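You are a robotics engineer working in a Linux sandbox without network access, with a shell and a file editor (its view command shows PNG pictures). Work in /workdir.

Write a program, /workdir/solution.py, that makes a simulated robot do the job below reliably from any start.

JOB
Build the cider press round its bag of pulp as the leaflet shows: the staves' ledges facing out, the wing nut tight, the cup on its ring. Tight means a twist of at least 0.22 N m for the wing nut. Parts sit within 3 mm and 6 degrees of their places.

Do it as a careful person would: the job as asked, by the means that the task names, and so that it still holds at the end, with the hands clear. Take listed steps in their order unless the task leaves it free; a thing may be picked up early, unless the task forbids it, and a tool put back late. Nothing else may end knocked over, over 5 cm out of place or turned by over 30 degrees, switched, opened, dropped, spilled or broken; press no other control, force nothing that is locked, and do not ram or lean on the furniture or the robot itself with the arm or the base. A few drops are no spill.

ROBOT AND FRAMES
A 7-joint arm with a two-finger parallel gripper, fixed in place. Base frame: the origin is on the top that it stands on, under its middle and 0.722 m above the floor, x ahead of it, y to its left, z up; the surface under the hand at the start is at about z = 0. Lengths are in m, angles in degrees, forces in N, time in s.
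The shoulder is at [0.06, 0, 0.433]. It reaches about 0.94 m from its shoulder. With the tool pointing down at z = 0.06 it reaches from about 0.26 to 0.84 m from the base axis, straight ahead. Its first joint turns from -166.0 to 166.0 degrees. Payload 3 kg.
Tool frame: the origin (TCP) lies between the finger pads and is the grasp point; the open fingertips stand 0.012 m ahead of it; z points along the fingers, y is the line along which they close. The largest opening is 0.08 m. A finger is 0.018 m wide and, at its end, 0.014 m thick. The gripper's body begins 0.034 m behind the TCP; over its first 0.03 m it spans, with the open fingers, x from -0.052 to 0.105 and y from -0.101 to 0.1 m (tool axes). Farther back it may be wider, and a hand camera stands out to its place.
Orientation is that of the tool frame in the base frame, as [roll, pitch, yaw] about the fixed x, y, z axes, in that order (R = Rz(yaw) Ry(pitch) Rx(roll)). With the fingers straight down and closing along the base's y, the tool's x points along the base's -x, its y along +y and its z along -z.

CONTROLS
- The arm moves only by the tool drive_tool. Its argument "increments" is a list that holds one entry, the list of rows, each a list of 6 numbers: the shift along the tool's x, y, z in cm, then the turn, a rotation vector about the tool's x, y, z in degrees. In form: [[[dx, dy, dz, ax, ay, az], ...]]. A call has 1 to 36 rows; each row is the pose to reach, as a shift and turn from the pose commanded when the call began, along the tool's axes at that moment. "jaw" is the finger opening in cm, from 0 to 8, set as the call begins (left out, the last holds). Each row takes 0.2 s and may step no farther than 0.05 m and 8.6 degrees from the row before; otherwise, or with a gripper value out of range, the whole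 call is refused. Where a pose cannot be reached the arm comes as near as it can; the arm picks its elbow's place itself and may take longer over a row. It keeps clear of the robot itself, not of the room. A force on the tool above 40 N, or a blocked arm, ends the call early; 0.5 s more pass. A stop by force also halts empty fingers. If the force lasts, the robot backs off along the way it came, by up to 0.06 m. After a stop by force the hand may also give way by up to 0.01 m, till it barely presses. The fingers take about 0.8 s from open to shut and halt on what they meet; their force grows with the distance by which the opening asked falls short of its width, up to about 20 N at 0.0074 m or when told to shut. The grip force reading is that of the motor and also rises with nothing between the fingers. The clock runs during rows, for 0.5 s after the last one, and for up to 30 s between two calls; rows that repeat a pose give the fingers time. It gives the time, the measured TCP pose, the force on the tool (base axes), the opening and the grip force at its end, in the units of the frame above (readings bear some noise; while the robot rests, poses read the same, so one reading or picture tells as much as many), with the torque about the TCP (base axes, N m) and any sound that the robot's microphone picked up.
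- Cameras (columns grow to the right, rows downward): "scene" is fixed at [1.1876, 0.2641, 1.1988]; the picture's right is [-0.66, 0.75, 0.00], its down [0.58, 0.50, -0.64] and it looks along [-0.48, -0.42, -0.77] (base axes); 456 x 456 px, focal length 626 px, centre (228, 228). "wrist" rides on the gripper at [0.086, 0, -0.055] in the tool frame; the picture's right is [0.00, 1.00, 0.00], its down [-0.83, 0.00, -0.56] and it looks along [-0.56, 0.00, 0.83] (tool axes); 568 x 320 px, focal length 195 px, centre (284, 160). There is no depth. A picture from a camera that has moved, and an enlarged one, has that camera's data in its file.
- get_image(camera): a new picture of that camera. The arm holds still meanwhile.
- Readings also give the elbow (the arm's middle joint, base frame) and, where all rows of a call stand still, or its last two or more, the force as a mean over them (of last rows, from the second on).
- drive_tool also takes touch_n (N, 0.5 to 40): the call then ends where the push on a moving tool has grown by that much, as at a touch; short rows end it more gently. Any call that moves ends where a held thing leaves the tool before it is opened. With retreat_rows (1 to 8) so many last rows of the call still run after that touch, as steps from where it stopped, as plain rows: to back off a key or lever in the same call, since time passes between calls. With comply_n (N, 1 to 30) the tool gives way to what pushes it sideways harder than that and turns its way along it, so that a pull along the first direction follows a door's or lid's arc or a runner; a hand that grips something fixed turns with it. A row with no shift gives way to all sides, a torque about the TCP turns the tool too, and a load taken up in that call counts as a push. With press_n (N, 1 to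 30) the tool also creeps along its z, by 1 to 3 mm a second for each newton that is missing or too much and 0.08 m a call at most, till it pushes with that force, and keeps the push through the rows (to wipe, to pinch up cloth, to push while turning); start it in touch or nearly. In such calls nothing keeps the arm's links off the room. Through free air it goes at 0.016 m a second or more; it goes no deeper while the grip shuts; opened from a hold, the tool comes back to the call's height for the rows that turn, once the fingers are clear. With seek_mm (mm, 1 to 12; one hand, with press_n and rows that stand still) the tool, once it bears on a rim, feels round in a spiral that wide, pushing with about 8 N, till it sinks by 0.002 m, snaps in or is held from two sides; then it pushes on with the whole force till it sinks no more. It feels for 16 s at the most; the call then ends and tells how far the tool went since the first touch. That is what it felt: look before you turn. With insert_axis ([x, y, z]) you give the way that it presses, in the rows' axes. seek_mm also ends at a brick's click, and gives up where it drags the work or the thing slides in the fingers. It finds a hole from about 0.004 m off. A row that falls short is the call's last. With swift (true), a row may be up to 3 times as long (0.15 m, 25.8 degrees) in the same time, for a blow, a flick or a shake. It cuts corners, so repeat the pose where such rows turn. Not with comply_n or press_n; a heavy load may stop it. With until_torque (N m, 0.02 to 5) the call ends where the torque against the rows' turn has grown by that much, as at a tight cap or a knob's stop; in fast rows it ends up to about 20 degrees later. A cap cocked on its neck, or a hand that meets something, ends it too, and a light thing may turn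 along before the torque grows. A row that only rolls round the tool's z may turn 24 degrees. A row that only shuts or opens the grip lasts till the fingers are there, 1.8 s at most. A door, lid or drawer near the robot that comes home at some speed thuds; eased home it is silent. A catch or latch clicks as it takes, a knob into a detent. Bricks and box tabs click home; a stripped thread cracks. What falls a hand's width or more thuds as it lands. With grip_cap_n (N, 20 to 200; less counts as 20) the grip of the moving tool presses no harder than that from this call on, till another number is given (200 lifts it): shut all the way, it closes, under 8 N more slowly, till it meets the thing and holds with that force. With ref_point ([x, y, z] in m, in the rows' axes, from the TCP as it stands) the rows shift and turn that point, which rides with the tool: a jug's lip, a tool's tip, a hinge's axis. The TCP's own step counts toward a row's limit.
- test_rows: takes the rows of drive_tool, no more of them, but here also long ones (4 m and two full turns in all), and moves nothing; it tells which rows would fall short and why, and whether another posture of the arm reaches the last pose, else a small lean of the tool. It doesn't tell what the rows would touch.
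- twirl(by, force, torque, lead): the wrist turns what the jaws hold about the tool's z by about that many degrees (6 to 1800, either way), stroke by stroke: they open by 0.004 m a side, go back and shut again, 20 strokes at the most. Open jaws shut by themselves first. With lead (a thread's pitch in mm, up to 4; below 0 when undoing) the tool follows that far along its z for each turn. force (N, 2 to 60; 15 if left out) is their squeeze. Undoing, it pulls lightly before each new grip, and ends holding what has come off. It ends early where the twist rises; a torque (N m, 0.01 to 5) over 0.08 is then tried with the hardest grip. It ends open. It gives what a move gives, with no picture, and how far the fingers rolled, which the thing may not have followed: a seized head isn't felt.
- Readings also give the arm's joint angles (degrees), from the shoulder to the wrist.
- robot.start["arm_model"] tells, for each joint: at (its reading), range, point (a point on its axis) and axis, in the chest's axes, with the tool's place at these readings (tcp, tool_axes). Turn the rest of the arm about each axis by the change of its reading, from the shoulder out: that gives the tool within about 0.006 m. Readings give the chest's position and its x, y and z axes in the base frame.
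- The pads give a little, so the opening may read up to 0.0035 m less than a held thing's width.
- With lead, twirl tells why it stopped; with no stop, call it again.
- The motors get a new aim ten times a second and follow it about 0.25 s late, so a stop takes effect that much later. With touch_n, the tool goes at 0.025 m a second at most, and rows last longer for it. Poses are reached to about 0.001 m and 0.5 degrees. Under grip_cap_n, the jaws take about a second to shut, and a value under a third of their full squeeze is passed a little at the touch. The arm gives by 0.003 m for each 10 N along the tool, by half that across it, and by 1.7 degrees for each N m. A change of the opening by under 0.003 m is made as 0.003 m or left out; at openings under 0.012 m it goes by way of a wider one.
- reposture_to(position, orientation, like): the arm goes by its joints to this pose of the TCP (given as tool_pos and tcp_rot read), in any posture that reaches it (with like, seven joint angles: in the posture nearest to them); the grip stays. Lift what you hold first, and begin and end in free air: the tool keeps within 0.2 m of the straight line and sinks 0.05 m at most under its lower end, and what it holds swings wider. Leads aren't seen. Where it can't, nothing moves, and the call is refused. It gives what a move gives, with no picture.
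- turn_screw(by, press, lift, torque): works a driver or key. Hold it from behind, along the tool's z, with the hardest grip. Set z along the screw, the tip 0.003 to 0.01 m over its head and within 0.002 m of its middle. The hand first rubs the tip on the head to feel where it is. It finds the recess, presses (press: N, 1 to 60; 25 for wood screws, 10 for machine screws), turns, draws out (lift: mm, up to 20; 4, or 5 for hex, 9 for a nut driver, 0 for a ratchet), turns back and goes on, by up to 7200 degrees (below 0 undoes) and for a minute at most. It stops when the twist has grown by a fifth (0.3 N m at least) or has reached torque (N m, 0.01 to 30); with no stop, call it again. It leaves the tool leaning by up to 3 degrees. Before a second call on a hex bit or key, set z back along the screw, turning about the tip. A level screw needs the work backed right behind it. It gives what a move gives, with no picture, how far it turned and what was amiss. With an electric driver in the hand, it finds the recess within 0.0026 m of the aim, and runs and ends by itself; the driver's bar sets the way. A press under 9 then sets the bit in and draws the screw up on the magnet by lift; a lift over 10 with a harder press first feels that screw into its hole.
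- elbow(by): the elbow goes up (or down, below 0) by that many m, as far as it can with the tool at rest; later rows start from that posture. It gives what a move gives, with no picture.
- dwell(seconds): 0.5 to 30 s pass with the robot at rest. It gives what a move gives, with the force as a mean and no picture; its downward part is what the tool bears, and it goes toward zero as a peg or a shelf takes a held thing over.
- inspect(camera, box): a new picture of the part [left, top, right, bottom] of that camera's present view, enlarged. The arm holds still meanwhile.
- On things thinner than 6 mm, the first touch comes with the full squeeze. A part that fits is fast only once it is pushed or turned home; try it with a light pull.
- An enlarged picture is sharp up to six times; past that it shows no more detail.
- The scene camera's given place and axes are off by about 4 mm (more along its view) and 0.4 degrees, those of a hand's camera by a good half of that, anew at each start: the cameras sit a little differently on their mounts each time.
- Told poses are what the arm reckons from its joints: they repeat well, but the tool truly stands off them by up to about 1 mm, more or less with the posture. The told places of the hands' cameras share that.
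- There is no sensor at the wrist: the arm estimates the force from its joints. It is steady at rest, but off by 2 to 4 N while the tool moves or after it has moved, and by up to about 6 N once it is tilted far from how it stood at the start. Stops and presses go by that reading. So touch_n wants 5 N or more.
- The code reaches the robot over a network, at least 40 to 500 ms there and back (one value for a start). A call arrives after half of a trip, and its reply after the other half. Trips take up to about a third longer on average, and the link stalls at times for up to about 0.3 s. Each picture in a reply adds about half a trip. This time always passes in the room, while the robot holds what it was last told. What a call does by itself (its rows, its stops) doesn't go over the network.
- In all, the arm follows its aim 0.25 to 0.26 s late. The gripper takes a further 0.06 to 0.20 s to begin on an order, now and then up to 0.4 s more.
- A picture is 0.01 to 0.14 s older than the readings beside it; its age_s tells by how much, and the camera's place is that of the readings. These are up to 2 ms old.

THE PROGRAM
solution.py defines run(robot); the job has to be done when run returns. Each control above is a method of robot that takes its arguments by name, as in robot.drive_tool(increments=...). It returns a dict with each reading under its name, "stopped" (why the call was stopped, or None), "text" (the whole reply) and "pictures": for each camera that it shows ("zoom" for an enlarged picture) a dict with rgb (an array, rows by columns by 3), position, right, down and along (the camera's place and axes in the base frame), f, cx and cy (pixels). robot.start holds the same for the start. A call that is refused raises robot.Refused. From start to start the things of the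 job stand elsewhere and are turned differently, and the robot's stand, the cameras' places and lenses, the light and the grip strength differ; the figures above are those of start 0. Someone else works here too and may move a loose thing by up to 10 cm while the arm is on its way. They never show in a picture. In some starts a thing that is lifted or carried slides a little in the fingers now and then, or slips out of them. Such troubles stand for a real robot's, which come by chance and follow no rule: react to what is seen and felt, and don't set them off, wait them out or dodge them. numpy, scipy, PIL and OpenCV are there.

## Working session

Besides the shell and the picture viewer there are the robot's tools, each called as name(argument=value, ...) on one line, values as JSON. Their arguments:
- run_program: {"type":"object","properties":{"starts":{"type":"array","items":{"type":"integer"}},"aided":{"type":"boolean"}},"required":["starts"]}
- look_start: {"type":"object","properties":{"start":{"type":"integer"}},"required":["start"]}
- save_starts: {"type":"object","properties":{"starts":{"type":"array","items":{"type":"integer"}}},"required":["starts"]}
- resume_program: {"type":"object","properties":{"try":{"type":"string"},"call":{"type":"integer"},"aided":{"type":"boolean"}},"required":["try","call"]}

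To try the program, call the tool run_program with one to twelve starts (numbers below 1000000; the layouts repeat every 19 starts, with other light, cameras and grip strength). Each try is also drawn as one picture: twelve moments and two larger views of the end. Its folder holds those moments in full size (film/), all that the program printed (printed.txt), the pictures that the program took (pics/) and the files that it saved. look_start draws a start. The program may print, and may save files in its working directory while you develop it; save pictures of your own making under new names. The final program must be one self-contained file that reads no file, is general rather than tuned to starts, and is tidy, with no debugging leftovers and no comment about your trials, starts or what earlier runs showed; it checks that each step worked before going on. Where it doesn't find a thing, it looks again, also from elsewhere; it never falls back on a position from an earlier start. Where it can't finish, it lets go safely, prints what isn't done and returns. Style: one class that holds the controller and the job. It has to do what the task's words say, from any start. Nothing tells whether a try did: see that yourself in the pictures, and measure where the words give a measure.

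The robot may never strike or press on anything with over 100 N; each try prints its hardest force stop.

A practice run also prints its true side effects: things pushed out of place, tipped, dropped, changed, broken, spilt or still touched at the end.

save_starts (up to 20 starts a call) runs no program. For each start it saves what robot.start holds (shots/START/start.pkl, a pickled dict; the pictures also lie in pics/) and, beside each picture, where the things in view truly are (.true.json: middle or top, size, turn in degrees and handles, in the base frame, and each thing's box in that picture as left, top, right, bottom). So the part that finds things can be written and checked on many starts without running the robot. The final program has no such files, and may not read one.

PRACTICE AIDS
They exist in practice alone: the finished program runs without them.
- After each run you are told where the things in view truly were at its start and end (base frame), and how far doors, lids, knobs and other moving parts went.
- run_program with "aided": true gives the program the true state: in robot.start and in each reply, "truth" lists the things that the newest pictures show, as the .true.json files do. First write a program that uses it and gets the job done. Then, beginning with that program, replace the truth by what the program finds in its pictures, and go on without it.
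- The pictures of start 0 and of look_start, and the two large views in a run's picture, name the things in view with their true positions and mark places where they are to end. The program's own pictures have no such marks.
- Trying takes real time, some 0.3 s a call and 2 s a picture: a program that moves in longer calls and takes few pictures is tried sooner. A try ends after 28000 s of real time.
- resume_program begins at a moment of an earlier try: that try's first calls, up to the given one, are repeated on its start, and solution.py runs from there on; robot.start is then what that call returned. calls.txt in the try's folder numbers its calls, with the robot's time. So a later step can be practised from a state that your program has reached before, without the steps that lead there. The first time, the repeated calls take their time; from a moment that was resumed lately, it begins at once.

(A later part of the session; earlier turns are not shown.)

```bash
cd /workdir; cat dev/build.py; python3 dev/build.py final; wc -l solution.py; grep -nE 'log|show\(|self\.reply|truth|pickle|open\(|time\.|import ' solution.py | cut -c1-170; python3 - <<'EOF'
import ast,re
src=open('/workdir/solution.py').read(); T=ast.parse(src)
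names=re.findall(r'[A-Za-z_]\w*',src)
from collections import Counter
C=Counter(names)
for n in ast.walk(T):
    if isinstance(n,(ast.FunctionDef,ast.ClassDef)) and C[n.name]<2: print('unused def',n.name)
    if isinstance(n,ast.FunctionDef):
        st={x.id for x in ast.walk(n) if isinstance(x,ast.Name) and isinstance(x.ctx,ast.Store)}|{a.arg for a in n.args.args}|{h.name for h in ast.walk(n) if isinstance(h,ast.ExceptHandler) and h.name}
        ld={x.id for x in ast.walk(n) if isinstance(x,ast.Name) and isinstance(x.ctx,ast.Load)}
        u=[s for s in st-ld if s not in('_','self')]
        if u: print(n.name,'unused',u)
for n in T.body:
    if isinstance(n,ast.Assign):
        for x in ast.walk(n):
            if isinstance(x,ast.Name) and isinstance(x.ctx,ast.Store) and C[x.id]<2: print('unused const',x.id)
at=Counter(x.attr for x in ast.walk(T) if isinstance(x,ast.Attribute) and isinstance(x.ctx,ast.Load))
for x in ast.walk(T):
    if isinstance(x,ast.Attribute) and isinstance(x.ctx,ast.Store) and not at[x.attr]: print('write-only attr',x.attr,x.lineno)
print('classes',[n.name for n in ast.walk(T) if isinstance(n,ast.ClassDef)],'max line',max(map(len,src.split('\n'))))
EOF
```

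```text
"""build.py [final] [extra part ...]: writes solution.py"""
import sys,re,ast
final='final' in sys.argv; extra=[a for a in sys.argv[1:] if a!='final']
parts=['p1_geom']+([] if final else ['dbg'])+['p2_arm','p3_vision','p4_shapes','p4b_grips','p5_find','p6_control','p7_plan','p8_job']+extra
src=''.join(open('/workdir/dev/%s.py'%p).read() for p in parts)
if final: src=''.join(l for l in src.splitlines(True) if not re.match(r'\s*log(_\w+)?\(',l))
ast.parse(src); open('/workdir/solution.py','w').write(src); print(len(src.splitlines()),'lines')
2313 lines
2313 solution.py
8:from functools import lru_cache
9:from itertools import islice, product, takewhile
10:from types import SimpleNamespace as Record
12:import cv2
13:import numpy as np
14:from scipy.linalg import block_diag
15:from scipy.ndimage import gaussian_filter, gaussian_filter1d
16:from scipy.spatial import ConvexHull, cKDTree
17:from scipy.spatial.transform import Rotation
1114:        self.reply = reply
1350:        green = cv2.morphologyEx(np.uint8((green > 0) & (outreach(cells) < 1.05)), cv2.MORPH_OPEN, np.ones((5, 5)))
unused def run
unused def __init__
write-only attr reply 1114
write-only attr torque 1111
classes ['CiderPress'] max line 146
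```

```bash
cd /workdir; python3 - <<'EOF'
import sys; sys.path.insert(0,'/workdir/dev')
from ed import *
sub('p6_control','''        self.force, self.torque = np.array(reply["ft_force"]), np.array(reply["ft_torque"])
        self.width = reply["width"]
        self.stopped = reply["stopped"]
        self.reply = reply
        log_stop(self)
''','''        self.force, self.width, self.stopped = np.array(reply["ft_force"]), reply["width"], reply["stopped"]
        log_stop(self, reply)
''')
sub('dbg','''def log_stop(job):
''','''def log_stop(job,reply):
    job.reply=reply; job.torque=np.array(reply['ft_torque'])
''')
EOF
python3 dev/build.py final; sed -n 1,20p solution.py; grep -n '#' solution.py | grep -v -- '------' | cut -c1-160; cat dev/p5_find.py | sed -n 1,356p | grep -n '"""' | cut -c1-170 | head -50
```

```text
2310 lines
"""Builds the cider press round its bag of pulp.

The hand camera finds the parts by fitting their known shapes to the edges in its pictures.
Each part is then gripped in a way that the arm reaches and that keeps the hand clear of
everything else, measured again in the fingers, set down by touch and checked in its place.
Lengths are in metres and angles in degrees, except in the shapes, which are drawn in mm.
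"""
from functools import lru_cache
from itertools import islice, product, takewhile
from types import SimpleNamespace as Record

import cv2
import numpy as np
from scipy.linalg import block_diag
from scipy.ndimage import gaussian_filter, gaussian_filter1d
from scipy.spatial import ConvexHull, cKDTree
from scipy.spatial.transform import Rotation

MM = 0.001
PATCH = 0.012
216:# Balls that cover the arm: link, centre in the link's frame (mm), radius (mm).
564:# Balls that cover the hand on its way: centre in the tool frame (mm), radius (mm).
737:# For each part: how many there are, and its rests as (attitude, span and step of its turn).
31:    """For each cell, the share of the pictures in which it has the mat's green rather than the table's colour.
34:    """
44:    """Points of a level grid round the frame's origin."""
50:    """Height of the table or the mat under the points."""
55:    """The level pose at which the mat covers most of the green in the pictures."""
69:    """The edges on which the pictures agree in a level plane: two parts for level ones, one for upright ones.
72:    """
99:    """The pose in which the shape, so turned, rests on z = 0 with its middle over the origin."""
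105:    """Edge pieces of a resting shape that show from above: place, direction and weight."""
115:    """Poses at which the part's outline agrees best with the edge planes, the best first."""
140:    """A function that gives the edge strengths at a level over the ground, in one of 12 directions or upright."""
153:    """Whether two things would cut into each other by more than the depth."""
163:    """Whether the thing lies over the mat's edge or the rack, where it may be tilted."""
170:    """Whether a fit lies on or under the robot's own stand, or is a weak one at its edges, which look like a part's."""
176:    """A thing like this one, turned about one of its own axes through its middle."""
182:    """The thing, and the ways round that a stave can be mistaken for."""
188:    """How far the thing reaches into the ground."""
194:    """Takes the small errors of tilt and height out of the fit of a part that rests on the ground."""
205:    """The best fit of a part that was proposed at about that pose; another way round must beat it by the bias."""
218:    """Finds, over the cells, as many as it can of the wanted parts (name: count)."""
240:    """The best borne out of the fits, no two of them in one place."""
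249:    """A mask of the pixels that lie neither on an edge of a known thing nor on the leaflet or the robot's stand."""
264:    """For many poses at once, how well those edge pieces of the shape lie on the edges in the volume."""
277:    """Poses by chance, as axes and middles, each with one edge piece of the shape on a strong edge in the volume."""
288:    """The indices of the best scores, but only so many from each region."""
297:    """Poses in any attitude, up to that height, at which the part would explain edges that nothing else does."""
327:    """The thing, in that one of the ways round in which it looks the same that is most nearly upright."""
335:    """The three best fits of a lost part: at the guesses, in its plain rests or, failing these, lying anyhow."""
```

```bash
cd /workdir; cp solution.py /tmp/solution_054.py
```

```text
(no output)
```

run_program(starts=[169,170,171,172,173,174,175,176,177,178,179,180])

```text
start 169: the program ran to its end; ended at 2003 s after 1096 calls; force stops 0; side effects: none; picture: runs/054_start169/film.png
truly, at the start (base frame, m): press stand middle [0.299, 0.348, 0.12], turned -90.0 degrees; stave middle [0.181, 0.775, 0.062], turned -155.0 degrees; stave middle [0.161, 0.699, 0.062], turned 162.0 degrees; stave middle [0.29, 0.772, 0.062], turned 180.0 degrees; stave middle [0.337, 0.516, 0.062], turned 5.0 degrees; stave middle [0.234, 0.501, 0.062], turned -32.0 degrees; stave middle [0.282, 0.808, 0.062], turned -99.0 degrees; stave middle [0.067, 0.77, 0.007], turned -98.0 degrees; stave middle [0.171, 0.368, 0.062], turned -118.0 degrees; hoop middle [0.422, 0.695, 0.017], turned -108.0 degrees; half plate middle [0.209, 0.156, 0.023], turned -90.0 degrees; half plate middle [0.122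, 0.27, 0.021], turned 128.0 degrees; packing block middle [0.301, 0.14, 0.019], turned -90.0 degrees; packing block middle [0.281, -0.017, 0.019], turned -166.0 degrees; iron disc middle [0.256, -0.104, 0.015], turned 113.0 degrees; enamel cup middle [0.406, -0.031, 0.027], turned 100.0 degrees
truly, at the end (base frame, m): press stand middle [0.3, 0.348, 0.12], turned -90.0 degrees; stave middle [0.299, 0.315, 0.128], turned 0.0 degrees; stave middle [0.257, 0.333, 0.128], turned -45.0 degrees; stave middle [0.342, 0.419, 0.128], turned 135.0 degrees; stave middle [0.36, 0.376, 0.128], turned 90.0 degrees; stave middle [0.299, 0.436, 0.128], turned -180.0 degrees; stave middle [0.343, 0.333, 0.128], turned 45.0 degrees; stave middle [0.257, 0.418, 0.128], turned -135.0 degrees; stave middle [0.239, 0.376, 0.128], turned -89.0 degrees; hoop middle [0.299, 0.375, 0.166], turned 90.0 degrees; half plate middle [0.299, 0.405, 0.169], turned 91.0 degrees; half plate middle [0.303, 0.345, 0.169], turned -86.0 degrees; packing block middle [0.318, 0.377, 0.193], turned 95.0 degrees; packing block middle [0.281, 0.374, 0.193], turned -85.0 degrees; iron disc middle [0.3, 0.375, 0.209], turned 12.0 degrees; enamel cup middle [0.3, 0.258, 0.045], turned -138.0 degrees
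Setback: the stave slipped out of the fingers.
Setback: the stave slipped out of the fingers.
Setback: the stave slipped out of the fingers.
Setback: the stave slipped out of the fingers.
Setback: the disc slipped out of the fingers.
Setback: the disc slipped out of the fingers.
Not done: half plate not in its place.

start 170: the program ran to its end; ended at 1728 s after 971 calls; force stops 0; side effects: none; picture: runs/054_start170/film.png
truly, at the start (base frame, m): press stand middle [0.453, 0.034, 0.12], turned -135.0 degrees; stave middle [0.63, 0.318, 0.062], turned -120.0 degrees; stave middle [0.368, 0.16, 0.062], turned 69.0 degrees; stave middle [0.437, 0.206, 0.062], turned -146.0 degrees; stave middle [0.252, 0.165, 0.016], turned -29.0 degrees; stave middle [0.54, 0.34, 0.062], turned -94.0 degrees; stave middle [0.699, 0.428, 0.062], turned 46.0 degrees; stave middle [0.428, 0.323, 0.016], turned -158.0 degrees; stave middle [0.66, 0.366, 0.062], turned -113.0 degrees; hoop middle [0.797, 0.293, 0.017], turned 20.0 degrees; half plate middle [0.078, -0.241, 0.023], turned -63.0 degrees; half plate middle [0.194, -0.094, 0.023], turned -135.0 degrees; packing block middle [0.281, -0.056, 0.019], turned -80.0 degrees; packing block middle [0.251, 0.051, 0.019], turned 50.0 degrees; iron disc middle [0.38, -0.172, 0.015], turned 23.0 degrees; enamel cup middle [0.19, -0.187, 0.027], turned -135.0 degrees
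truly, at the end (base frame, m): press stand middle [0.452, 0.035, 0.12], turned -135.0 degrees; stave middle [0.515, 0.096, 0.128], turned 134.0 degrees; stave middle [0.473, 0.114, 0.128], turned 180.0 degrees; stave middle [0.472, -0.007, 0.128], turned 0.0 degrees; stave middle [0.412, 0.054, 0.128], turned -90.0 degrees; stave middle [0.43, 0.097, 0.128], turned -135.0 degrees; stave middle [0.429, 0.011, 0.128], turned -45.0 degrees; stave middle [0.532, 0.053, 0.128], turned 89.0 degrees; stave middle [0.515, 0.011, 0.128], turned 45.0 degrees; hoop middle [0.472, 0.054, 0.166], turned -136.0 degrees; half plate middle [0.493, 0.074, 0.169], turned 45.0 degrees; half plate middle [0.452, 0.033, 0.169], turned -135.0 degrees; packing block middle [0.486, 0.041, 0.193], turned 45.0 degrees; packing block middle [0.46, 0.066, 0.193], turned 45.0 degrees; iron disc middle [0.472, 0.054, 0.209], turned -81.0 degrees; enamel cup middle [0.389, -0.028, 0.045], turned -139.0 degrees
Setback: a part was not where it had been.
The press is built and its wing nut is tight.

start 171: the program ran to its end; ended at 1386 s after 920 calls; force stops 0; side effects: none; picture: runs/054_start171/film.png
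truly, at the start (base frame, m): press stand middle [0.391, -0.297, 0.12], turned 179.0 degrees; stave middle [0.863, -0.202, 0.062], turned -141.0 degrees; stave middle [0.489, -0.188, 0.062], turned 172.0 degrees; stave middle [0.526, -0.436, 0.062], turned 2.0 degrees; stave middle [0.622, -0.452, 0.062], turned -120.0 degrees; stave middle [0.596, -0.068, 0.007], turned 180.0 degrees; stave middle [0.751, -0.128, 0.053], turned -167.0 degrees; stave middle [0.709, -0.386, 0.062], turned 76.0 degrees; stave middle [0.537, -0.07, 0.007], turned -28.0 degrees; hoop middle [0.816, -0.361, 0.017], turned 86.0 degrees; half plate middle [0.2, -0.204, 0.023], turned 179.0 degrees; half plate middle [0.118, -0.203, 0.023], turned 179.0 degrees; packing block middle [-0.005, -0.281, 0.019], turned -7.0 degrees; packing block middle [0.142, -0.363, 0.019], turned 113.0 degrees; iron disc middle [0.03, -0.181, 0.015], turned 179.0 degrees; enamel cup middle [0.327, -0.141, 0.027], turned -73.0 degrees
truly, at the end (base frame, m): press stand middle [0.39, -0.297, 0.12], turned 178.0 degrees; stave middle [0.357, -0.296, 0.128], turned -92.0 degrees; stave middle [0.459, -0.342, 0.128], turned 43.0 degrees; stave middle [0.374, -0.339, 0.128], turned -47.0 degrees; stave middle [0.478, -0.3, 0.128], turned 88.0 degrees; stave middle [0.461, -0.256, 0.128], turned 133.0 degrees; stave middle [0.42, -0.238, 0.128], turned 178.0 degrees; stave middle [0.416, -0.358, 0.128], turned -2.0 degrees; stave middle [0.376, -0.254, 0.128], turned -137.0 degrees; hoop middle [0.417, -0.299, 0.166], turned -1.0 degrees; half plate middle [0.388, -0.298, 0.169], turned 178.0 degrees; half plate middle [0.447, -0.3, 0.169], turned -1.0 degrees; packing block middle [0.419, -0.28, 0.193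], turned 180.0 degrees; packing block middle [0.418, -0.316, 0.193], turned 179.0 degrees; iron disc middle [0.417, -0.299, 0.209], turned -80.0 degrees; enamel cup middle [0.302, -0.294, 0.045], turned 73.0 degrees
The press is built and its wing nut is tight.

start 172: the program ran to its end; ended at 1519 s after 954 calls; force stops 0; side effects: none; picture: runs/054_start172/film.png
truly, at the start (base frame, m): press stand middle [0.292, 0.252, 0.12], turned -91.0 degrees; stave middle [0.151, 0.363, 0.062], turned -87.0 degrees; stave middle [0.275, 0.6, 0.062], turned -80.0 degrees; stave middle [0.409, 0.333, 0.062], turned -107.0 degrees; stave middle [0.134, 0.279, 0.062], turned 82.0 degrees; stave middle [0.154, 0.672, 0.062], turned -146.0 degrees; stave middle [0.282, 0.681, 0.062], turned -180.0 degrees; stave middle [0.06, 0.488, 0.007], turned 106.0 degrees; stave middle [0.217, 0.669, 0.062], turned -57.0 degrees; hoop middle [0.419, 0.589, 0.017], turned 19.0 degrees; half plate middle [0.198, 0.062, 0.023], turned -91.0 degrees; half plate middle [0.197, -0.02, 0.023], turned -91.0 degrees; packing block middle [0.277, -0.011, 0.019], turned -90.0 degrees; packing block middle [0.323, 0.096, 0.019], turned 6.0 degrees; iron disc middle [0.048, 0.274, 0.006], turned -62.0 degrees; enamel cup middle [0.264, -0.153, 0.027], turned -35.0 degrees
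truly, at the end (base frame, m): press stand middle [0.291, 0.253, 0.12], turned -91.0 degrees; stave middle [0.333, 0.237, 0.128], turned 44.0 degrees; stave middle [0.231, 0.28, 0.128], turned -90.0 degrees; stave middle [0.335, 0.322, 0.128], turned 134.0 degrees; stave middle [0.248, 0.238, 0.128], turned -46.0 degrees; stave middle [0.292, 0.34, 0.128], turned 179.0 degrees; stave middle [0.291, 0.22, 0.128], turned 0.0 degrees; stave middle [0.249, 0.323, 0.128], turned -136.0 degrees; stave middle [0.352, 0.28, 0.128], turned 89.0 degrees; hoop middle [0.291, 0.279, 0.166], turned -91.0 degrees; half plate middle [0.29, 0.251, 0.169], turned -91.0 degrees; half plate middle [0.291, 0.309, 0.169], turned 89.0 degrees; packing block middle [0.309, 0.281, 0.193], turned 89.0 degrees; packing block middle [0.273, 0.28, 0.193], turned 91.0 degrees; iron disc middle [0.291, 0.28, 0.209], turned -57.0 degrees; enamel cup middle [0.29, 0.163, 0.045], turned -25.0 degrees
The press is built and its wing nut is tight.

start 173: the program ran to its end; ended at 1766 s after 940 calls; force stops 0; side effects: none; picture: runs/054_start173/film.png
truly, at the start (base frame, m): press stand middle [0.152, 0.377, 0.118], turned 159.0 degrees; stave middle [0.137, 0.699, 0.062], turned -136.0 degrees; stave middle [0.331, 0.771, 0.062], turned 49.0 degrees; stave middle [0.268, 0.782, 0.062], turned 2.0 degrees; stave middle [0.201, 0.775, 0.062], turned 0.0 degrees; stave middle [0.201, 0.648, 0.062], turned -74.0 degrees; stave middle [0.39, 0.529, 0.062], turned -136.0 degrees; stave middle [0.391, 0.426, 0.062], turned 139.0 degrees; stave middle [0.375, 0.473, 0.062], turned 90.0 degrees; hoop middle [0.348, 0.647, 0.017], turned -90.0 degrees; half plate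 middle [0.188, 0.206, 0.023], turned -102.0 degrees; half plate middle [0.195, 0.082, 0.023], turned -90.0 degrees; packing block middle [0.355, 0.353, 0.019], turned 77.0 degrees; packing block middle [0.392, 0.156, 0.019], turned 70.0 degrees; iron disc middle [0.294, -0.092, 0.015], turned 28.0 degrees; enamel cup middle [0.307, 0.184, 0.027], turned -108.0 degrees
truly, at the end (base frame, m): press stand middle [0.15, 0.378, 0.118], turned 160.0 degrees; stave middle [0.196, 0.425, 0.127], turned 160.0 degrees; stave middle [0.119, 0.389, 0.124], turned -110.0 degrees; stave middle [0.154, 0.311, 0.126], turned -20.0 degrees; stave middle [0.232, 0.347, 0.128], turned 70.0 degrees; stave middle [0.121, 0.343, 0.125], turned -65.0 degrees; stave middle [0.201, 0.313, 0.127], turned 25.0 degrees; stave middle [0.15, 0.423, 0.125], turned -156.0 degrees; stave middle [0.23, 0.394, 0.128], turned 115.0 degrees; hoop middle [0.173, 0.368, 0.165], turned -20.0 degrees; half plate middle [0.146, 0.379, 0.167], turned 160.0 degrees; half plate middle [0.202, 0.359, 0.168], turned -20.0 degrees; packing block middle [0.167, 0.352, 0.191], turned -19.0 degrees; packing block middle [0.18, 0.385, 0.192], turned 160.0 degrees; iron disc middle [0.173, 0.368, 0.207], turned 106.0 degrees; enamel cup middle [0.068, 0.407, 0.041], turned -26.0 degrees
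Setback: the half plate slipped out of the fingers.
Setback: the block slipped out of the fingers.
Setback: the disc slipped out of the fingers.
The press is built and its wing nut is tight.

start 174: the program ran to its end; ended at 1743 s after 1071 calls; force stops 0; side effects: none; picture: runs/054_start174/film.png
truly, at the start (base frame, m): press stand middle [0.376, 0.208, 0.117], turned 145.0 degrees; stave middle [0.712, 0.418, 0.062], turned -50.0 degrees; stave middle [0.637, 0.179, 0.062], turned 83.0 degrees; stave middle [0.585, 0.059, 0.062], turned 49.0 degrees; stave middle [0.64, 0.039, 0.062], turned 38.0 degrees; stave middle [0.841, 0.412, 0.062], turned -3.0 degrees; stave middle [0.807, 0.457, 0.062], turned -65.0 degrees; stave middle [0.585, 0.486, 0.016], turned -147.0 degrees; stave middle [0.563, 0.14, 0.062], turned 17.0 degrees; hoop middle [0.812, 0.228, 0.017], turned -62.0 degrees; half plate middle [0.329, 0.033, 0.023], turned -135.0 degrees; half plate middle [0.517, -0.018, 0.023], turned 55.0 degrees; packing block middle [0.383, -0.043, 0.019], turned -135.0 degrees; packing block middle [0.394, -0.158, 0.019], turned 47.0 degrees; iron disc middle [0.191, -0.194, 0.015], turned 61.0 degrees; enamel cup middle [0.262, -0.065, 0.027], turned 177.0 degrees
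truly, at the end (base frame, m): press stand middle [0.375, 0.21, 0.117], turned 144.0 degrees; stave middle [0.348, 0.23, 0.123], turned -126.0 degrees; stave middle [0.362, 0.146, 0.125], turned -36.0 degrees; stave middle [0.337, 0.185, 0.124], turned -81.0 degrees; stave middle [0.432, 0.243, 0.125], turned 144.0 degrees; stave middle [0.457, 0.204, 0.126], turned 99.0 degrees; stave middle [0.446, 0.159, 0.127], turned 54.0 degrees; stave middle [0.387, 0.254, 0.123], turned -171.0 degrees; stave middle [0.406, 0.135, 0.127], turned 9.0 degrees; hoop middle [0.395, 0.196, 0.163], turned 145.0 degrees; half plate middle [0.419, 0.179, 0.168], turned -36.0 degrees; half plate middle [0.373, 0.214, 0.165], turned 144.0 degrees; packing block middle [0.384, 0.184, 0.19], turned -36.0 degrees; packing block middle [0.405, 0.212, 0.19], turned 144.0 degrees; iron disc middle [0.394, 0.198, 0.206], turned -157.0 degrees; enamel cup middle [0.305, 0.26, 0.038], turned -96.0 degrees
Setback: the fingers did not close on a hoop as they should.
Setback: a part was not where it had been.
Setback: the half plate slid in the fingers.
The press is built and its wing nut is tight.

start 175: the program ran to its end; ended at 1823 s after 1139 calls; force stops 1, the hardest at 40 N; side effects: none; picture: runs/054_start175/film.png
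truly, at the start (base frame, m): press stand middle [0.472, 0.158, 0.12], turned 104.0 degrees; stave middle [0.732, 0.325, 0.062], turned -96.0 degrees; stave middle [0.73, 0.502, 0.062], turned -27.0 degrees; stave middle [0.642, 0.244, 0.062], turned -120.0 degrees; stave middle [0.664, 0.07, 0.062], turned 81.0 degrees; stave middle [0.572, 0.484, 0.007], turned 19.0 degrees; stave middle [0.769, 0.376, 0.062], turned 121.0 degrees; stave middle [0.691, 0.491, 0.062], turned -21.0 degrees; stave middle [0.677, 0.336, 0.062], turned -130.0 degrees; hoop middle [0.815, 0.196, 0.017], turned 172.0 degrees; half plate middle [0.324, 0.028, 0.023], turned -134.0 degrees; half plate middle [0.267, -0.03, 0.023], turned -134.0 degrees; packing block middle [0.376, -0.236, 0.019], turned 42.0 degrees; packing block middle [0.47, -0.108, 0.019], turned -128.0 degrees; iron disc middle [0.171, -0.192, 0.015], turned 50.0 degrees; enamel cup middle [0.264, -0.123, 0.027], turned -134.0 degrees
truly, at the end (base frame, m): press stand middle [0.475, 0.156, 0.12], turned 103.0 degrees; stave middle [0.494, 0.071, 0.128], turned 13.0 degrees; stave middle [0.468, 0.188, 0.128], turned -167.0 degrees; stave middle [0.431, 0.162, 0.128], turned -122.0 degrees; stave middle [0.449, 0.079, 0.128], turned -33.0 degrees; stave middle [0.513, 0.18, 0.128], turned 147.0 degrees; stave middle [0.532, 0.097, 0.128], turned 58.0 degrees; stave middle [0.423, 0.116, 0.128], turned -77.0 degrees; stave middle [0.54, 0.142, 0.128], turned 103.0 degrees; hoop middle [0.484, 0.13, 0.166], turned 103.0 degrees; half plate middle [0.488, 0.101, 0.169], turned -78.0 degrees; half plate middle [0.477, 0.158, 0.169], turned 103.0 degrees; packing block middle [0.499, 0.133, 0.193], turned -78.0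 degrees; packing block middle [0.464, 0.125, 0.193], turned -78.0 degrees; iron disc middle [0.481, 0.129, 0.209], turned -172.0 degrees; enamel cup middle [0.454, 0.244, 0.045], turned -24.0 degrees
Setback: the half plate slipped out of the fingers.
Setback: the half plate slipped out of the fingers.
Setback: the block slid in the fingers.
Setback: the block slid in the fingers.
Not done: hoop not in its place.

start 176: the program ran to its end; ended at 2143 s after 1154 calls; force stops 0; side effects: none; picture: runs/054_start176/film.png
truly, at the start (base frame, m): press stand middle [0.393, -0.304, 0.12], turned 180.0 degrees; stave middle [0.862, -0.275, 0.062], turned -173.0 degrees; stave middle [0.84, -0.225, 0.062], turned -105.0 degrees; stave middle [0.498, -0.068, 0.007], turned -13.0 degrees; stave middle [0.55, -0.268, 0.062], turned 109.0 degrees; stave middle [0.74, -0.163, 0.062], turned -74.0 degrees; stave middle [0.841, -0.313, 0.062], turned 47.0 degrees; stave middle [0.569, -0.094, 0.011], turned -44.0 degrees; stave middle [0.397, -0.166, 0.062], turned -17.0 degrees; hoop middle [0.643, -0.407, 0.017], turned 166.0 degrees; half plate middle [0.268, -0.134, 0.023], turned -180.0 degrees; half plate middle [0.144, -0.248, 0.023], turned 102.0 degrees; packing block middle [0.065, -0.343, 0.019], turned -89.0 degrees; packing block middle [0.126, -0.425, 0.019], turned 177.0 degrees; iron disc middle [-0.065, -0.236, 0.015], turned -169.0 degrees; enamel cup middle [0.011, -0.242, 0.027], turned 7.0 degrees
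truly, at the end (base frame, m): press stand middle [0.393, -0.304, 0.12], turned 179.0 degrees; stave middle [0.463, -0.348, 0.128], turned 44.0 degrees; stave middle [0.36, -0.303, 0.128], turned -91.0 degrees; stave middle [0.378, -0.347, 0.128], turned -45.0 degrees; stave middle [0.481, -0.305, 0.128], turned 89.0 degrees; stave middle [0.42, -0.365, 0.128], turned -1.0 degrees; stave middle [0.378, -0.261, 0.128], turned -136.0 degrees; stave middle [0.421, -0.244, 0.128], turned 180.0 degrees; stave middle [0.464, -0.262, 0.128], turned 134.0 degrees; hoop middle [0.42, -0.304, 0.166], turned 179.0 degrees; half plate middle [0.392, -0.305, 0.169], turned 179.0 degrees; half plate middle [0.449, -0.305, 0.169], turned 0.0 degrees; packing block middle [0.421, -0.323, 0.193], turned 0.0 degrees; packing block middle [0.422, -0.287, 0.193], turned -1.0 degrees; iron disc middle [0.421, -0.304, 0.209], turned -137.0 degrees; enamel cup middle [0.304, -0.304, 0.045], turned 8.0 degrees
Setback: the stave slid in the fingers.
Setback: the stave slipped out of the fingers.
Setback: the stave slipped out of the fingers.
Setback: the hand has too little room at a stave.
Setback: the half plate slipped out of the fingers.
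Setback: the block slipped out of the fingers.
Setback: the block slipped out of the fingers.
Setback: the hand has too little room at a block.
Setback: the cup slipped out of the fingers.
The press is built and its wing nut is tight.

start 177: the program ran to its end; ended at 1952 s after 1137 calls; force stops 1, the hardest at 40 N; side effects: none; picture: runs/054_start177/film.png
truly, at the start (base frame, m): press stand middle [0.3, 0.395, 0.12], turned -91.0 degrees; stave middle [0.302, 0.827, 0.062], turned -75.0 degrees; stave middle [0.147, 0.577, 0.062], turned -9.0 degrees; stave middle [0.143, 0.413, 0.062], turned -104.0 degrees; stave middle [0.181, 0.556, 0.062], turned 90.0 degrees; stave middle [0.075, 0.525, 0.016], turned -55.0 degrees; stave middle [0.303, 0.713, 0.062], turned -108.0 degrees; stave middle [0.4, 0.555, 0.062], turned -39.0 degrees; stave middle [0.175, 0.499, 0.062], turned 7.0 degrees; hoop middle [0.45, 0.708, 0.017], turned -117.0 degrees; half plate middle [0.14, 0.255, 0.023], turned -107.0 degrees; half plate middle [0.207, 0.122, 0.023], turned -91.0 degrees; packing block middle [0.392, 0.153, 0.019], turned -91.0 degrees; packing block middle [0.328, 0.134, 0.019], turned 129.0 degrees; iron disc middle [0.186, 0.033, 0.015], turned -91.0 degrees; enamel cup middle [0.145, 0.33, 0.027], turned -177.0 degrees
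truly, at the end (base frame, m): press stand middle [0.3, 0.395, 0.12], turned -91.0 degrees; stave middle [0.343, 0.465, 0.128], turned 134.0 degrees; stave middle [0.24, 0.423, 0.128], turned -90.0 degrees; stave middle [0.342, 0.379, 0.128], turned 45.0 degrees; stave middle [0.3, 0.483, 0.128], turned 179.0 degrees; stave middle [0.258, 0.466, 0.128], turned -136.0 degrees; stave middle [0.299, 0.362, 0.128], turned -1.0 degrees; stave middle [0.36, 0.422, 0.128], turned 90.0 degrees; stave middle [0.257, 0.38, 0.128], turned -46.0 degrees; hoop middle [0.3, 0.422, 0.166], turned 89.0 degrees; half plate middle [0.301, 0.452, 0.169], turned 90.0 degrees; half plate middle [0.302, 0.392, 0.169], turned -91.0 degrees; packing block middle [0.283, 0.422, 0.193], turned 91.0 degrees; packing block middle [0.32, 0.423, 0.193], turned -90.0 degrees; iron disc middle [0.301, 0.422, 0.209], turned 54.0 degrees; enamel cup middle [0.298, 0.306, 0.045], turned 2.0 degrees
Setback: a part was not where it had been.
Setback: the block slipped out of the fingers.
Setback: the cup slipped out of the fingers.
Not done: half plate not in its place.

start 178: the program ran to its end; ended at 1473 s after 966 calls; force stops 0; side effects: none; picture: runs/054_start178/film.png
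truly, at the start (base frame, m): press stand middle [0.349, 0.124, 0.119], turned -153.0 degrees; stave middle [0.744, 0.32, 0.062], turned -99.0 degrees; stave middle [0.509, 0.303, 0.062], turned 143.0 degrees; stave middle [0.49, 0.04, 0.062], turned 36.0 degrees; stave middle [0.537, 0.458, 0.007], turned -149.0 degrees; stave middle [0.698, 0.364, 0.062], turned -131.0 degrees; stave middle [0.529, 0.014, 0.062], turned -32.0 degrees; stave middle [0.673, 0.257, 0.062], turned -56.0 degrees; stave middle [0.523, 0.075, 0.062], turned 97.0 degrees; hoop middle [0.76, 0.129, 0.017], turned 5.0 degrees; half plate middle [0.24, -0.058, 0.023], turned -135.0 degrees; half plate middle [0.182, -0.115, 0.023], turned -135.0 degrees; packing block middle [0.417, -0.101, 0.019], turned 3.0 degrees; packing block middle [0.331, -0.222, 0.019], turned -30.0 degrees; iron disc middle [0.105, -0.164, 0.015], turned -135.0 degrees; enamel cup middle [0.156, -0.25, 0.027], turned -34.0 degrees
truly, at the end (base frame, m): press stand middle [0.349, 0.125, 0.119], turned -153.0 degrees; stave middle [0.32, 0.11, 0.126], turned -63.0 degrees; stave middle [0.346, 0.191, 0.125], turned -152.0 degrees; stave middle [0.392, 0.195, 0.125], turned 163.0 degrees; stave middle [0.316, 0.156, 0.125], turned -108.0 degrees; stave middle [0.401, 0.084, 0.127], turned 27.0 degrees; stave middle [0.431, 0.119, 0.127], turned 72.0 degrees; stave middle [0.427, 0.165, 0.126], turned 118.0 degrees; stave middle [0.355, 0.08, 0.127], turned -18.0 degrees; hoop middle [0.372, 0.139, 0.164], turned -152.0 degrees; half plate middle [0.347, 0.126, 0.167], turned -152.0 degrees; half plate middle [0.398, 0.152, 0.167], turned 27.0 degrees; packing block middle [0.38, 0.123, 0.192], turned 27.0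 degrees; packing block middle [0.364, 0.156, 0.191], turned 27.0 degrees; iron disc middle [0.372, 0.14, 0.207], turned -15.0 degrees; enamel cup middle [0.271, 0.082, 0.044], turned -55.0 degrees
Setback: a part was not where it had been.
Setback: the fingers met something on their way to a disc.
The press is built and its wing nut is tight.

start 179: the program ran to its end; ended at 1535 s after 965 calls; force stops 0; side effects: none; picture: runs/054_start179/film.png
truly, at the start (base frame, m): press stand middle [0.299, 0.347, 0.12], turned -90.0 degrees; stave middle [0.136, 0.78, 0.062], turned -128.0 degrees; stave middle [0.141, 0.672, 0.062], turned -163.0 degrees; stave middle [0.204, 0.812, 0.062], turned 122.0 degrees; stave middle [0.33, 0.568, 0.062], turned -164.0 degrees; stave middle [0.418, 0.543, 0.062], turned 41.0 degrees; stave middle [0.073, 0.464, 0.016], turned -26.0 degrees; stave middle [0.455, 0.426, 0.062], turned -40.0 degrees; stave middle [0.459, 0.619, 0.062], turned -8.0 degrees; hoop middle [0.351, 0.743, 0.017], turned 79.0 degrees; half plate middle [0.12, 0.294, 0.021], turned 89.0 degrees; half plate middle [0.209, 0.074, 0.023], turned -90.0 degrees; packing block middle [0.152, 0.377, 0.019], turned -110.0 degrees; packing block middle [0.389, 0.098, 0.019], turned -105.0 degrees; iron disc middle [0.266, -0.004, 0.015], turned 12.0 degrees; enamel cup middle [0.251, -0.104, 0.027], turned -12.0 degrees
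truly, at the end (base frame, m): press stand middle [0.299, 0.347, 0.12], turned -90.0 degrees; stave middle [0.299, 0.314, 0.128], turned 0.0 degrees; stave middle [0.299, 0.435, 0.128], turned 180.0 degrees; stave middle [0.342, 0.417, 0.128], turned 134.0 degrees; stave middle [0.342, 0.332, 0.128], turned 45.0 degrees; stave middle [0.239, 0.375, 0.128], turned -90.0 degrees; stave middle [0.257, 0.332, 0.128], turned -45.0 degrees; stave middle [0.257, 0.417, 0.128], turned -135.0 degrees; stave middle [0.36, 0.375, 0.128], turned 90.0 degrees; hoop middle [0.3, 0.374, 0.166], turned -90.0 degrees; half plate middle [0.299, 0.404, 0.169], turned 91.0 degrees; half plate middle [0.3, 0.345, 0.169], turned -90.0 degrees; packing block middle [0.282, 0.374, 0.193], turned 91.0 degrees; packing block middle [0.318, 0.375, 0.193], turned 90.0 degrees; iron disc middle [0.3, 0.374, 0.209], turned 110.0 degrees; enamel cup middle [0.299, 0.256, 0.045], turned -16.0 degrees
Setback: no free way for the arm.
Setback: no free way for the arm.
Setback: no free way for the arm.
Setback: the stave slipped out of the fingers.
Setback: the stave slipped out of the fingers.
Setback: the stave slipped out of the fingers.
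Setback: a part was not where it had been.
The press is built and its wing nut is tight.

start 180: the program ran to its end; ended at 2225 s after 1162 calls; force stops 1, the hardest at 40 N; side effects: none; picture: runs/054_start180/film.png
truly, at the start (base frame, m): press stand middle [0.375, -0.047, 0.12], turned -134.0 degrees; stave middle [0.356, 0.263, 0.016], turned -50.0 degrees; stave middle [0.415, 0.136, 0.062], turned 51.0 degrees; stave middle [0.742, 0.371, 0.007], turned -66.0 degrees; stave middle [0.532, 0.008, 0.062], turned -51.0 degrees; stave middle [0.597, 0.376, 0.062], turned -38.0 degrees; stave middle [0.464, 0.266, 0.062], turned -121.0 degrees; stave middle [0.483, 0.4, 0.007], turned 3.0 degrees; stave middle [0.373, 0.17, 0.062], turned 100.0 degrees; hoop middle [0.697, 0.121, 0.017], turned 22.0 degrees; half plate middle [0.31, 0.129, 0.023], turned 14.0 degrees; half plate middle [0.121, -0.183, 0.023], turned -134.0 degrees; packing block middle [0.381, -0.227, 0.019], turned -136.0 degrees; packing block middle [0.206, -0.009, 0.019], turned 105.0 degrees; iron disc middle [0.037, -0.364, 0.015], turned 141.0 degrees; enamel cup middle [0.092, -0.314, 0.027], turned -56.0 degrees
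truly, at the end (base frame, m): press stand middle [0.375, -0.047, 0.12], turned -134.0 degrees; stave middle [0.393, 0.033, 0.128], turned -178.0 degrees; stave middle [0.395, -0.087, 0.128], turned 1.0 degrees; stave middle [0.334, -0.029, 0.128], turned -89.0 degrees; stave middle [0.35, 0.014, 0.128], turned -134.0 degrees; stave middle [0.352, -0.07, 0.128], turned -44.0 degrees; stave middle [0.436, 0.016, 0.128], turned 136.0 degrees; stave middle [0.437, -0.069, 0.128], turned 46.0 degrees; stave middle [0.454, -0.026, 0.128], turned 91.0 degrees; hoop middle [0.393, -0.027, 0.166], turned -134.0 degrees; half plate middle [0.374, -0.049, 0.169], turned -134.0 degrees; half plate middle [0.414, -0.007, 0.169], turned 46.0 degrees; packing block middle [0.406, -0.04, 0.193], turned 46.0 degrees; packing block middle [0.379, -0.016, 0.193], turned 45.0 degrees; iron disc middle [0.394, -0.028, 0.209], turned -75.0 degrees; enamel cup middle [0.311, -0.111, 0.045], turned -66.0 degrees
Setback: no free way for the arm.
Setback: the stave slipped out of the fingers.
Setback: the hand did not get where it was to go: None.
Setback: the block slipped out of the fingers.
Setback: the cup slipped out of the fingers.
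The press is built and its wing nut is tight.
```

```bash
cd /workdir; cat tools/chk2.py; python3 tools/chk2.py <<'EOF'
169 300 348 120 -90; 299 315 128 257 333 128 342 419 128 360 376 128 299 436 128 343 333 128 257 418 128 239 376 128; 299 375 166 299 405 169 303 345 169 318 377 193 281 374 193 300 375 209 300 258 45
170 452 35 120 -135; 515 96 128 473 114 128 472 -7 128 412 54 128 430 97 128 429 11 128 532 53 128 515 11 128; 472 54 166 493 74 169 452 33 169 486 41 193 460 66 193 472 54 209 389 -28 45
171 390 -297 120 178; 357 -296 128 459 -342 128 374 -339 128 478 -300 128 461 -256 128 420 -238 128 416 -358 128 376 -254 128; 417 -299 166 388 -298 169 447 -300 169 419 -280 193 418 -316 193 417 -299 209 302 -294 45
172 291 253 120 -91; 333 237 128 231 280 128 335 322 128 248 238 128 292 340 128 291 220 128 249 323 128 352 280 128; 291 279 166 290 251 169 291 309 169 309 281 193 273 280 193 291 280 209 290 163 45
173 150 378 118 160; 196 425 127 119 389 124 154 311 126 232 347 128 121 343 125 201 313 127 150 423 125 230 394 128; 173 368 165 146 379 167 202 359 168 167 352 191 180 385 192 173 368 207 68 407 41
174 375 210 117 144; 348 230 123 362 146 125 337 185 124 432 243 125 457 204 126 446 159 127 387 254 123 406 135 127; 395 196 163 419 179 168 373 214 165 384 184 190 405 212 190 394 198 206 305 260 38
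175 475 156 120 103; 494 71 128 468 188 128 431 162 128 449 79 128 513 180 128 532 97 128 423 116 128 540 142 128; 484 130 166 488 101 169 477 158 169 499 133 193 464 125 193 481 129 209 454 244 45
176 393 -304 120 179; 463 -348 128 360 -303 128 378 -347 128 481 -305 128 420 -365 128 378 -261 128 421 -244 128 464 -262 128; 420 -304 166 392 -305 169 449 -305 169 421 -323 193 422 -287 193 421 -304 209 304 -304 45
177 300 395 120 -91; 343 465 128 240 423 128 342 379 128 300 483 128 258 466 128 299 362 128 360 422 128 257 380 128; 300 422 166 301 452 169 302 392 169 283 422 193 320 423 193 301 422 209 298 306 45
178 349 125 119 -153; 320 110 126 346 191 125 392 195 125 316 156 125 401 84 127 431 119 127 427 165 126 355 80 127; 372 139 164 347 126 167 398 152 167 380 123 192 364 156 191 372 140 207 271 82 44
179 299 347 120 -90; 299 314 128 299 435 128 342 417 128 342 332 128 239 375 128 257 332 128 257 417 128 360 375 128; 300 374 166 299 404 169 300 345 169 282 374 193 318 375 193 300 374 209 299 256 45
180 375 -47 120 -134; 393 33 128 395 -87 128 334 -29 128 350 14 128 352 -70 128 436 16 128 437 -69 128 454 -26 128; 393 -27 166 374 -49 169 414 -7 169 406 -40 193 379 -16 193 394 -28 209 311 -111 45
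EOF
```

```text
"""stdin: start; stand x y z yaw; 8 staves x y z; hoop x y z; 2 plates; 2 blocks; disc; cup (mm). Errors in the (tilted) stand's frame."""
import sys,numpy as np
for l in sys.stdin:
    v=np.array(l.replace(';',' ').split(),float)
    if not len(v): continue
    n,st,yaw,P=v[0],v[1:4],np.radians(v[4]),v[5:].reshape(-1,3); S=P[:8]; c=S.mean(0)
    g=np.linalg.lstsq(S[:,:2]-c[:2],S[:,2]-c[2],rcond=None)[0]; z=np.r_[-g,1]/np.linalg.norm(np.r_[-g,1])
    b=np.arctan2(*(S-c)[:,1::-1].T); yaw+=np.mean((b-yaw+np.pi/8)%(np.pi/4)-np.pi/8)
    x=np.array([np.cos(yaw),np.sin(yaw),0]); x-=z*(x@z); R=np.array([x,np.cross(z,x),z]); Q=(P-c)@R.T; o=(st-c)@R.T-(27.5,0,0)
    Q[:,:2]-=o[:2]/4
    e=[np.abs(np.hypot(*Q[:8,:2].T)-60.7).max(),np.hypot(*Q[8,:2]),*[np.hypot(abs(q[0])-29.3,q[1]) for q in Q[9:11]],*[np.hypot(abs(q[1])-18,q[0]) for q in Q[11:13]],np.hypot(*Q[13,:2]),np.hypot(Q[14,0]-117,Q[14,1])]
    print('%d tilt %.1f | stave %.1f hoop %.1f plates %.1f %.1f blocks %.1f %.1f disc %.1f cup %.1f'%(n,np.degrees(np.arccos(z[2])),*e),'| z',(Q[8:,2]+119).round().astype(int).tolist())
169 tilt 0.0 | stave 0.7 hoop 0.9 plates 0.5 3.6 blocks 1.3 1.7 disc 0.8 cup 0.7 | z [157, 160, 160, 184, 184, 200, 36]
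170 tilt 0.0 | stave 0.8 hoop 0.2 plates 0.4 0.8 blocks 1.3 0.8 disc 0.2 cup 0.4 | z [157, 160, 160, 184, 184, 200, 36]
171 tilt 0.0 | stave 0.8 hoop 1.3 plates 1.1 1.3 blocks 0.9 1.0 disc 1.3 cup 1.4 | z [157, 160, 160, 184, 184, 200, 36]
172 tilt 0.0 | stave 0.8 hoop 1.2 plates 1.1 0.8 blocks 1.1 0.5 disc 0.4 cup 0.3 | z [157, 160, 160, 184, 184, 200, 36]
173 tilt 1.8 | stave 0.7 hoop 1.3 plates 0.8 0.8 blocks 0.4 0.6 disc 0.6 cup 1.3 | z [158, 161, 160, 184, 185, 200, 37]
174 tilt 2.0 | stave 1.1 hoop 1.2 plates 1.0 1.6 blocks 2.7 1.7 disc 1.9 cup 1.3 | z [157, 161, 160, 184, 184, 200, 36]
175 tilt 0.0 | stave 1.0 hoop 2.9 plates 0.6 2.2 blocks 0.3 0.6 disc 0.4 cup 1.9 | z [157, 160, 160, 184, 184, 200, 36]
176 tilt 0.0 | stave 0.4 hoop 0.7 plates 1.2 1.0 blocks 0.9 1.4 disc 0.5 cup 1.0 | z [157, 160, 160, 184, 184, 200, 36]
177 tilt 0.0 | stave 0.7 hoop 0.5 plates 0.8 2.6 blocks 1.2 2.1 disc 1.1 cup 0.9 | z [157, 160, 160, 184, 184, 200, 36]
178 tilt 1.1 | stave 0.6 hoop 1.4 plates 1.1 1.2 blocks 1.1 1.4 disc 1.2 cup 1.1 | z [157, 160, 160, 185, 184, 200, 37]
179 tilt 0.0 | stave 0.8 hoop 0.9 plates 0.3 0.8 blocks 0.9 0.8 disc 0.9 cup 1.6 | z [157, 160, 160, 184, 184, 200, 36]
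180 tilt 0.0 | stave 0.9 hoop 1.0 plates 0.8 0.9 blocks 0.9 2.3 disc 0.8 cup 1.9 | z [157, 160, 160, 184, 184, 200, 36]
```

```bash
cd /workdir; for s in 175 177 180; do echo == $s; grep -v -E '^[0-9]+ [0-9.]+ s (drive_tool|inspect|reposture_to)$' runs/054_start$s/calls.txt | head -5 | cut -c1-200; done; tail -3 runs/054_start175/printed.txt | cut -c1-200; ls runs/054_start175 | head; ls runs/054_start175/pics | tail -4; cat runs/054_start175/pics/$(ls runs/054_start175/pics | grep json | tail -1) | head -c 700; echo; for s in 053_start164 053_start160 043_start*; do grep -m1 -A0 -E '^stand \[[0-9 -]+\.[0-9 ] ' runs/$s/log.txt 2>/dev/null | cut -c1-60; done
```

```text
== 175
== 177
== 180
Setback: the block slid in the fingers.
Setback: the block slid in the fingers.
Not done: hoop not in its place.
calls.txt
film
film.png
pics
printed.txt
solution.py
998_zoom.json
998_zoom.png
999_zoom.json
999_zoom.png
{"position": [0.4904, 0.0448, 0.3253], "right": [-0.9926, -0.1217, 0.0012], "down": [-0.1001, 0.8229, 0.5594], "along": [-0.069, 0.5552, -0.8289], "f": 290.1, "cx": 281.8, "cy": 130.2, "age_s": 0.105}
stand [306.1 292.1   9.2][ -0.   -0.  -89.9] [0.86, 1734.86]
stand [299.4 375.5   9.6][  0.1   0.1 -90.2] [0.53, 1811.41]
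runs/043_start117/log.txt:stand [401.5 189.3   7.4][  0.3   
--
runs/043_start118/log.txt:stand [478.8 130.2   8.9][ -0.    
--
runs/043_start123/log.txt:stand [393.2 -26.3   9.4][  -0.1  
--
runs/043_start124/log.txt:stand [299.8 360.7   9.2][  0.    
--
runs/043_start125/log.txt:stand [523.5 103.8   9.2][  -0.1  
--
runs/043_start126/log.txt:stand [305.7 292.9   8.9][  0.    
--
runs/043_start127/log.txt:stand [296.4 294.9   8.5][-0.  -0.
--
runs/043_start128/log.txt:stand [534.8 108.1   9.1][  -0.1  
--
runs/043_start129/log.txt:stand [306.  373.    9.1][ -0.    
--
runs/043_start130/log.txt:stand [295.8 366.9   9.2][ -0.1   
--
runs/043_start131/log.txt:stand [299.6 374.    8.9][  0.   -
--
runs/043_start132/log.txt:stand [472.2  53.    9.4][   0.   
```

```bash
cd /workdir; for f in runs/0{43,47,50,53}_start*/log.txt; do grep -A1 '  STOP' $f | grep -v '^--' | sed -e 's/(the readings.*measured one//' | cut -c1-150 | sed "s|^|${f:5:12} |"; done | head -30; cat > dev/t_stack2.py <<'EOF'
"""t_stack2.py run ox oy yaw first : stack in the run's own pictures from call `first` on"""
import sys; sys.path.insert(0,'/workdir/dev')
from devlib import *
G=load(*ALL); globals().update(G)
rng=np.random.default_rng(0)
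R=glob.glob('/workdir/runs/%s*'%sys.argv[1])[0]; ox,oy,yaw,first=map(float,sys.argv[2:6])
S0=pose([ox*MM,oy*MM,.009])@turn(Z,yaw); T={int(l.split()[0]):float(l.split()[1]) for l in open(R+'/calls.txt')}
seats=[s for s in LEAFLET if s.name!='cup']; rel=[s.pose for s in seats]; st=S0
for f in sorted(glob.glob(R+'/pics/*_zoom.json'),key=lambda f:int(os.path.basename(f).split('_')[0])):
    n=int(os.path.basename(f).split('_')[0])
    if n<first: continue
    d=json.load(open(f)); d['rgb']=cv2.imread(f[:-4]+'png')[...,::-1]; v=make_view(d,np.eye(4)); v.tool=v.told@inverse(CAMERA); v.blockers=[Record(shape=finger_shape(50),pose=v.tool)]
    if in_frame(v,carry(st,TRAY)).mean()<.6 or v.pose[2,3]<.2: continue
    P=[make_thing(s.name,st@r) for s,r in zip(seats,rel)]
    s=refit(make_thing('stand',st),[v],P,leeway(4,2,.3,1),rng)
    if s.support<.6: continue
    st=s.pose; P=[make_thing(s.name,st@r) for s,r in zip(seats,rel)]; out=[]
    for k,t in enumerate(P):
        if t.name in('hoop','half plate','block'):
            refit(t,[v],P+[s],leeway(1.7,.5,.5,2),rng); p=inverse(st)@t.pose; c=carry(p,t.shape.centre)*1000
            if t.evidence>10 and t.support>.55: rel[k]=p
            out.append('%s %5.1f %5.1f y%4.1f(%.1f)'%(t.name[:2],c[0],c[1],(bearing(p[:3,0])+90)%180-90,t.support))
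    print(n,T.get(n),'%.1f %.1f %.1f'%(*(st[:2,3]*1000),bearing(st[:3,0])),' | '.join(out))
EOF
tail -1 runs/054_start169/calls.txt; ls runs/054_start169/pics | grep json | cut -d_ -f1 | sort -n | tail -1
```

```text
043_start123   STOP 848.4 stopped in row 9: the force on the tool passed its limit at 40 N  0.0501 [ 0.6 -0.1  1.7]
043_start123   dragged stopped in row 9: the force on the tool passed its limit at 40 N  [ 0.6 -0.1  1.7]
043_start125   STOP 117.6 stopped in row 5: the held thing left the tool; the commanded pose is now the measured one 0.0 [-0.2 -0.6 -0.1]
043_start125 Setback: the stave slipped out of the fingers.
043_start128   STOP 278.9 stopped in row 6: the held thing left the tool; the commanded pose is now the measured one 0.0 [ 1.8 -1.2 -2.2]
043_start128 Setback: the stave slipped out of the fingers.
043_start128   STOP 696.7 stopped in row 5: the held thing left the tool; the commanded pose is now the measured one 0.0 [ 1.2  1.2 -0.7]
043_start128 Setback: the stave slipped out of the fingers.
043_start128   STOP 732.9 stopped in row 9: the held thing left the tool; the commanded pose is now the measured one 0.0 [ 1.1 -0.3 -1.2]
043_start128 Setback: the stave slipped out of the fingers.
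043_start128   STOP 781.3 the held thing left the tool; the commanded pose is now the measured one 0.0 [ 3.9  0.5 -1.6]
043_start128 Setback: the stave slipped out of the fingers.
043_start128   STOP 1098.8 stopped in row 4: the held thing left the tool; the commanded pose is now the measured one 0.0 [1.1 0.5 0. ]
043_start128 Setback: the half plate slipped out of the fingers.
043_start128   STOP 1390.7 stopped in row 6: the held thing left the tool; the commanded pose is now the measured one 0.0414 [ 0.7 -1.8 -1.8]
043_start128 Setback: the cup slipped out of the fingers.
043_start131   STOP 294.5 stopped in row 5: the held thing left the tool; the commanded pose is now the measured one 0.0 [ 1.2 -1.9 -2.9]
043_start131 Setback: the stave slipped out of the fingers.
043_start131   STOP 527.7 the held thing left the tool; the commanded pose is now the measured one 0.0 [-0.7  0.8 -1. ]
043_start131 Setback: the stave slipped out of the fingers.
043_start131   STOP 861.4 stopped in row 4: the held thing left the tool; the commanded pose is now the measured one 0.0 [ 0.7 -0.9  0. ]
043_start131 Setback: the stave slipped out of the fingers.
043_start131   STOP 1149.6 the held thing left the tool; the commanded pose is now the measured one 0.0 [ 1.3 -0.3  0.3]
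043_start131 Setback: the half plate slipped out of the fingers.
043_start131   STOP 1222.4 stopped in row 9: the held thing left the tool; the commanded pose is now the measured one 0.0 [ 1.8 -0.2 -0.2]
043_start131 Setback: the block slipped out of the fingers.
043_start132   STOP 1214.8 stopped in row 5: the held thing left the tool; the commanded pose is now the measured one 0.0 [-1.5  0.4 -0.5]
043_start132 Setback: the wing nut slipped out of the fingers.
047_start135   STOP 1426.7 stopped in row 5: the held thing left the tool; the commanded pose is now the measured one 0.0109 [-0.3  1.6  0.5]
047_start135 Setback: the cup slipped out of the fingers.
1089 2002.6 s inspect
1159
```

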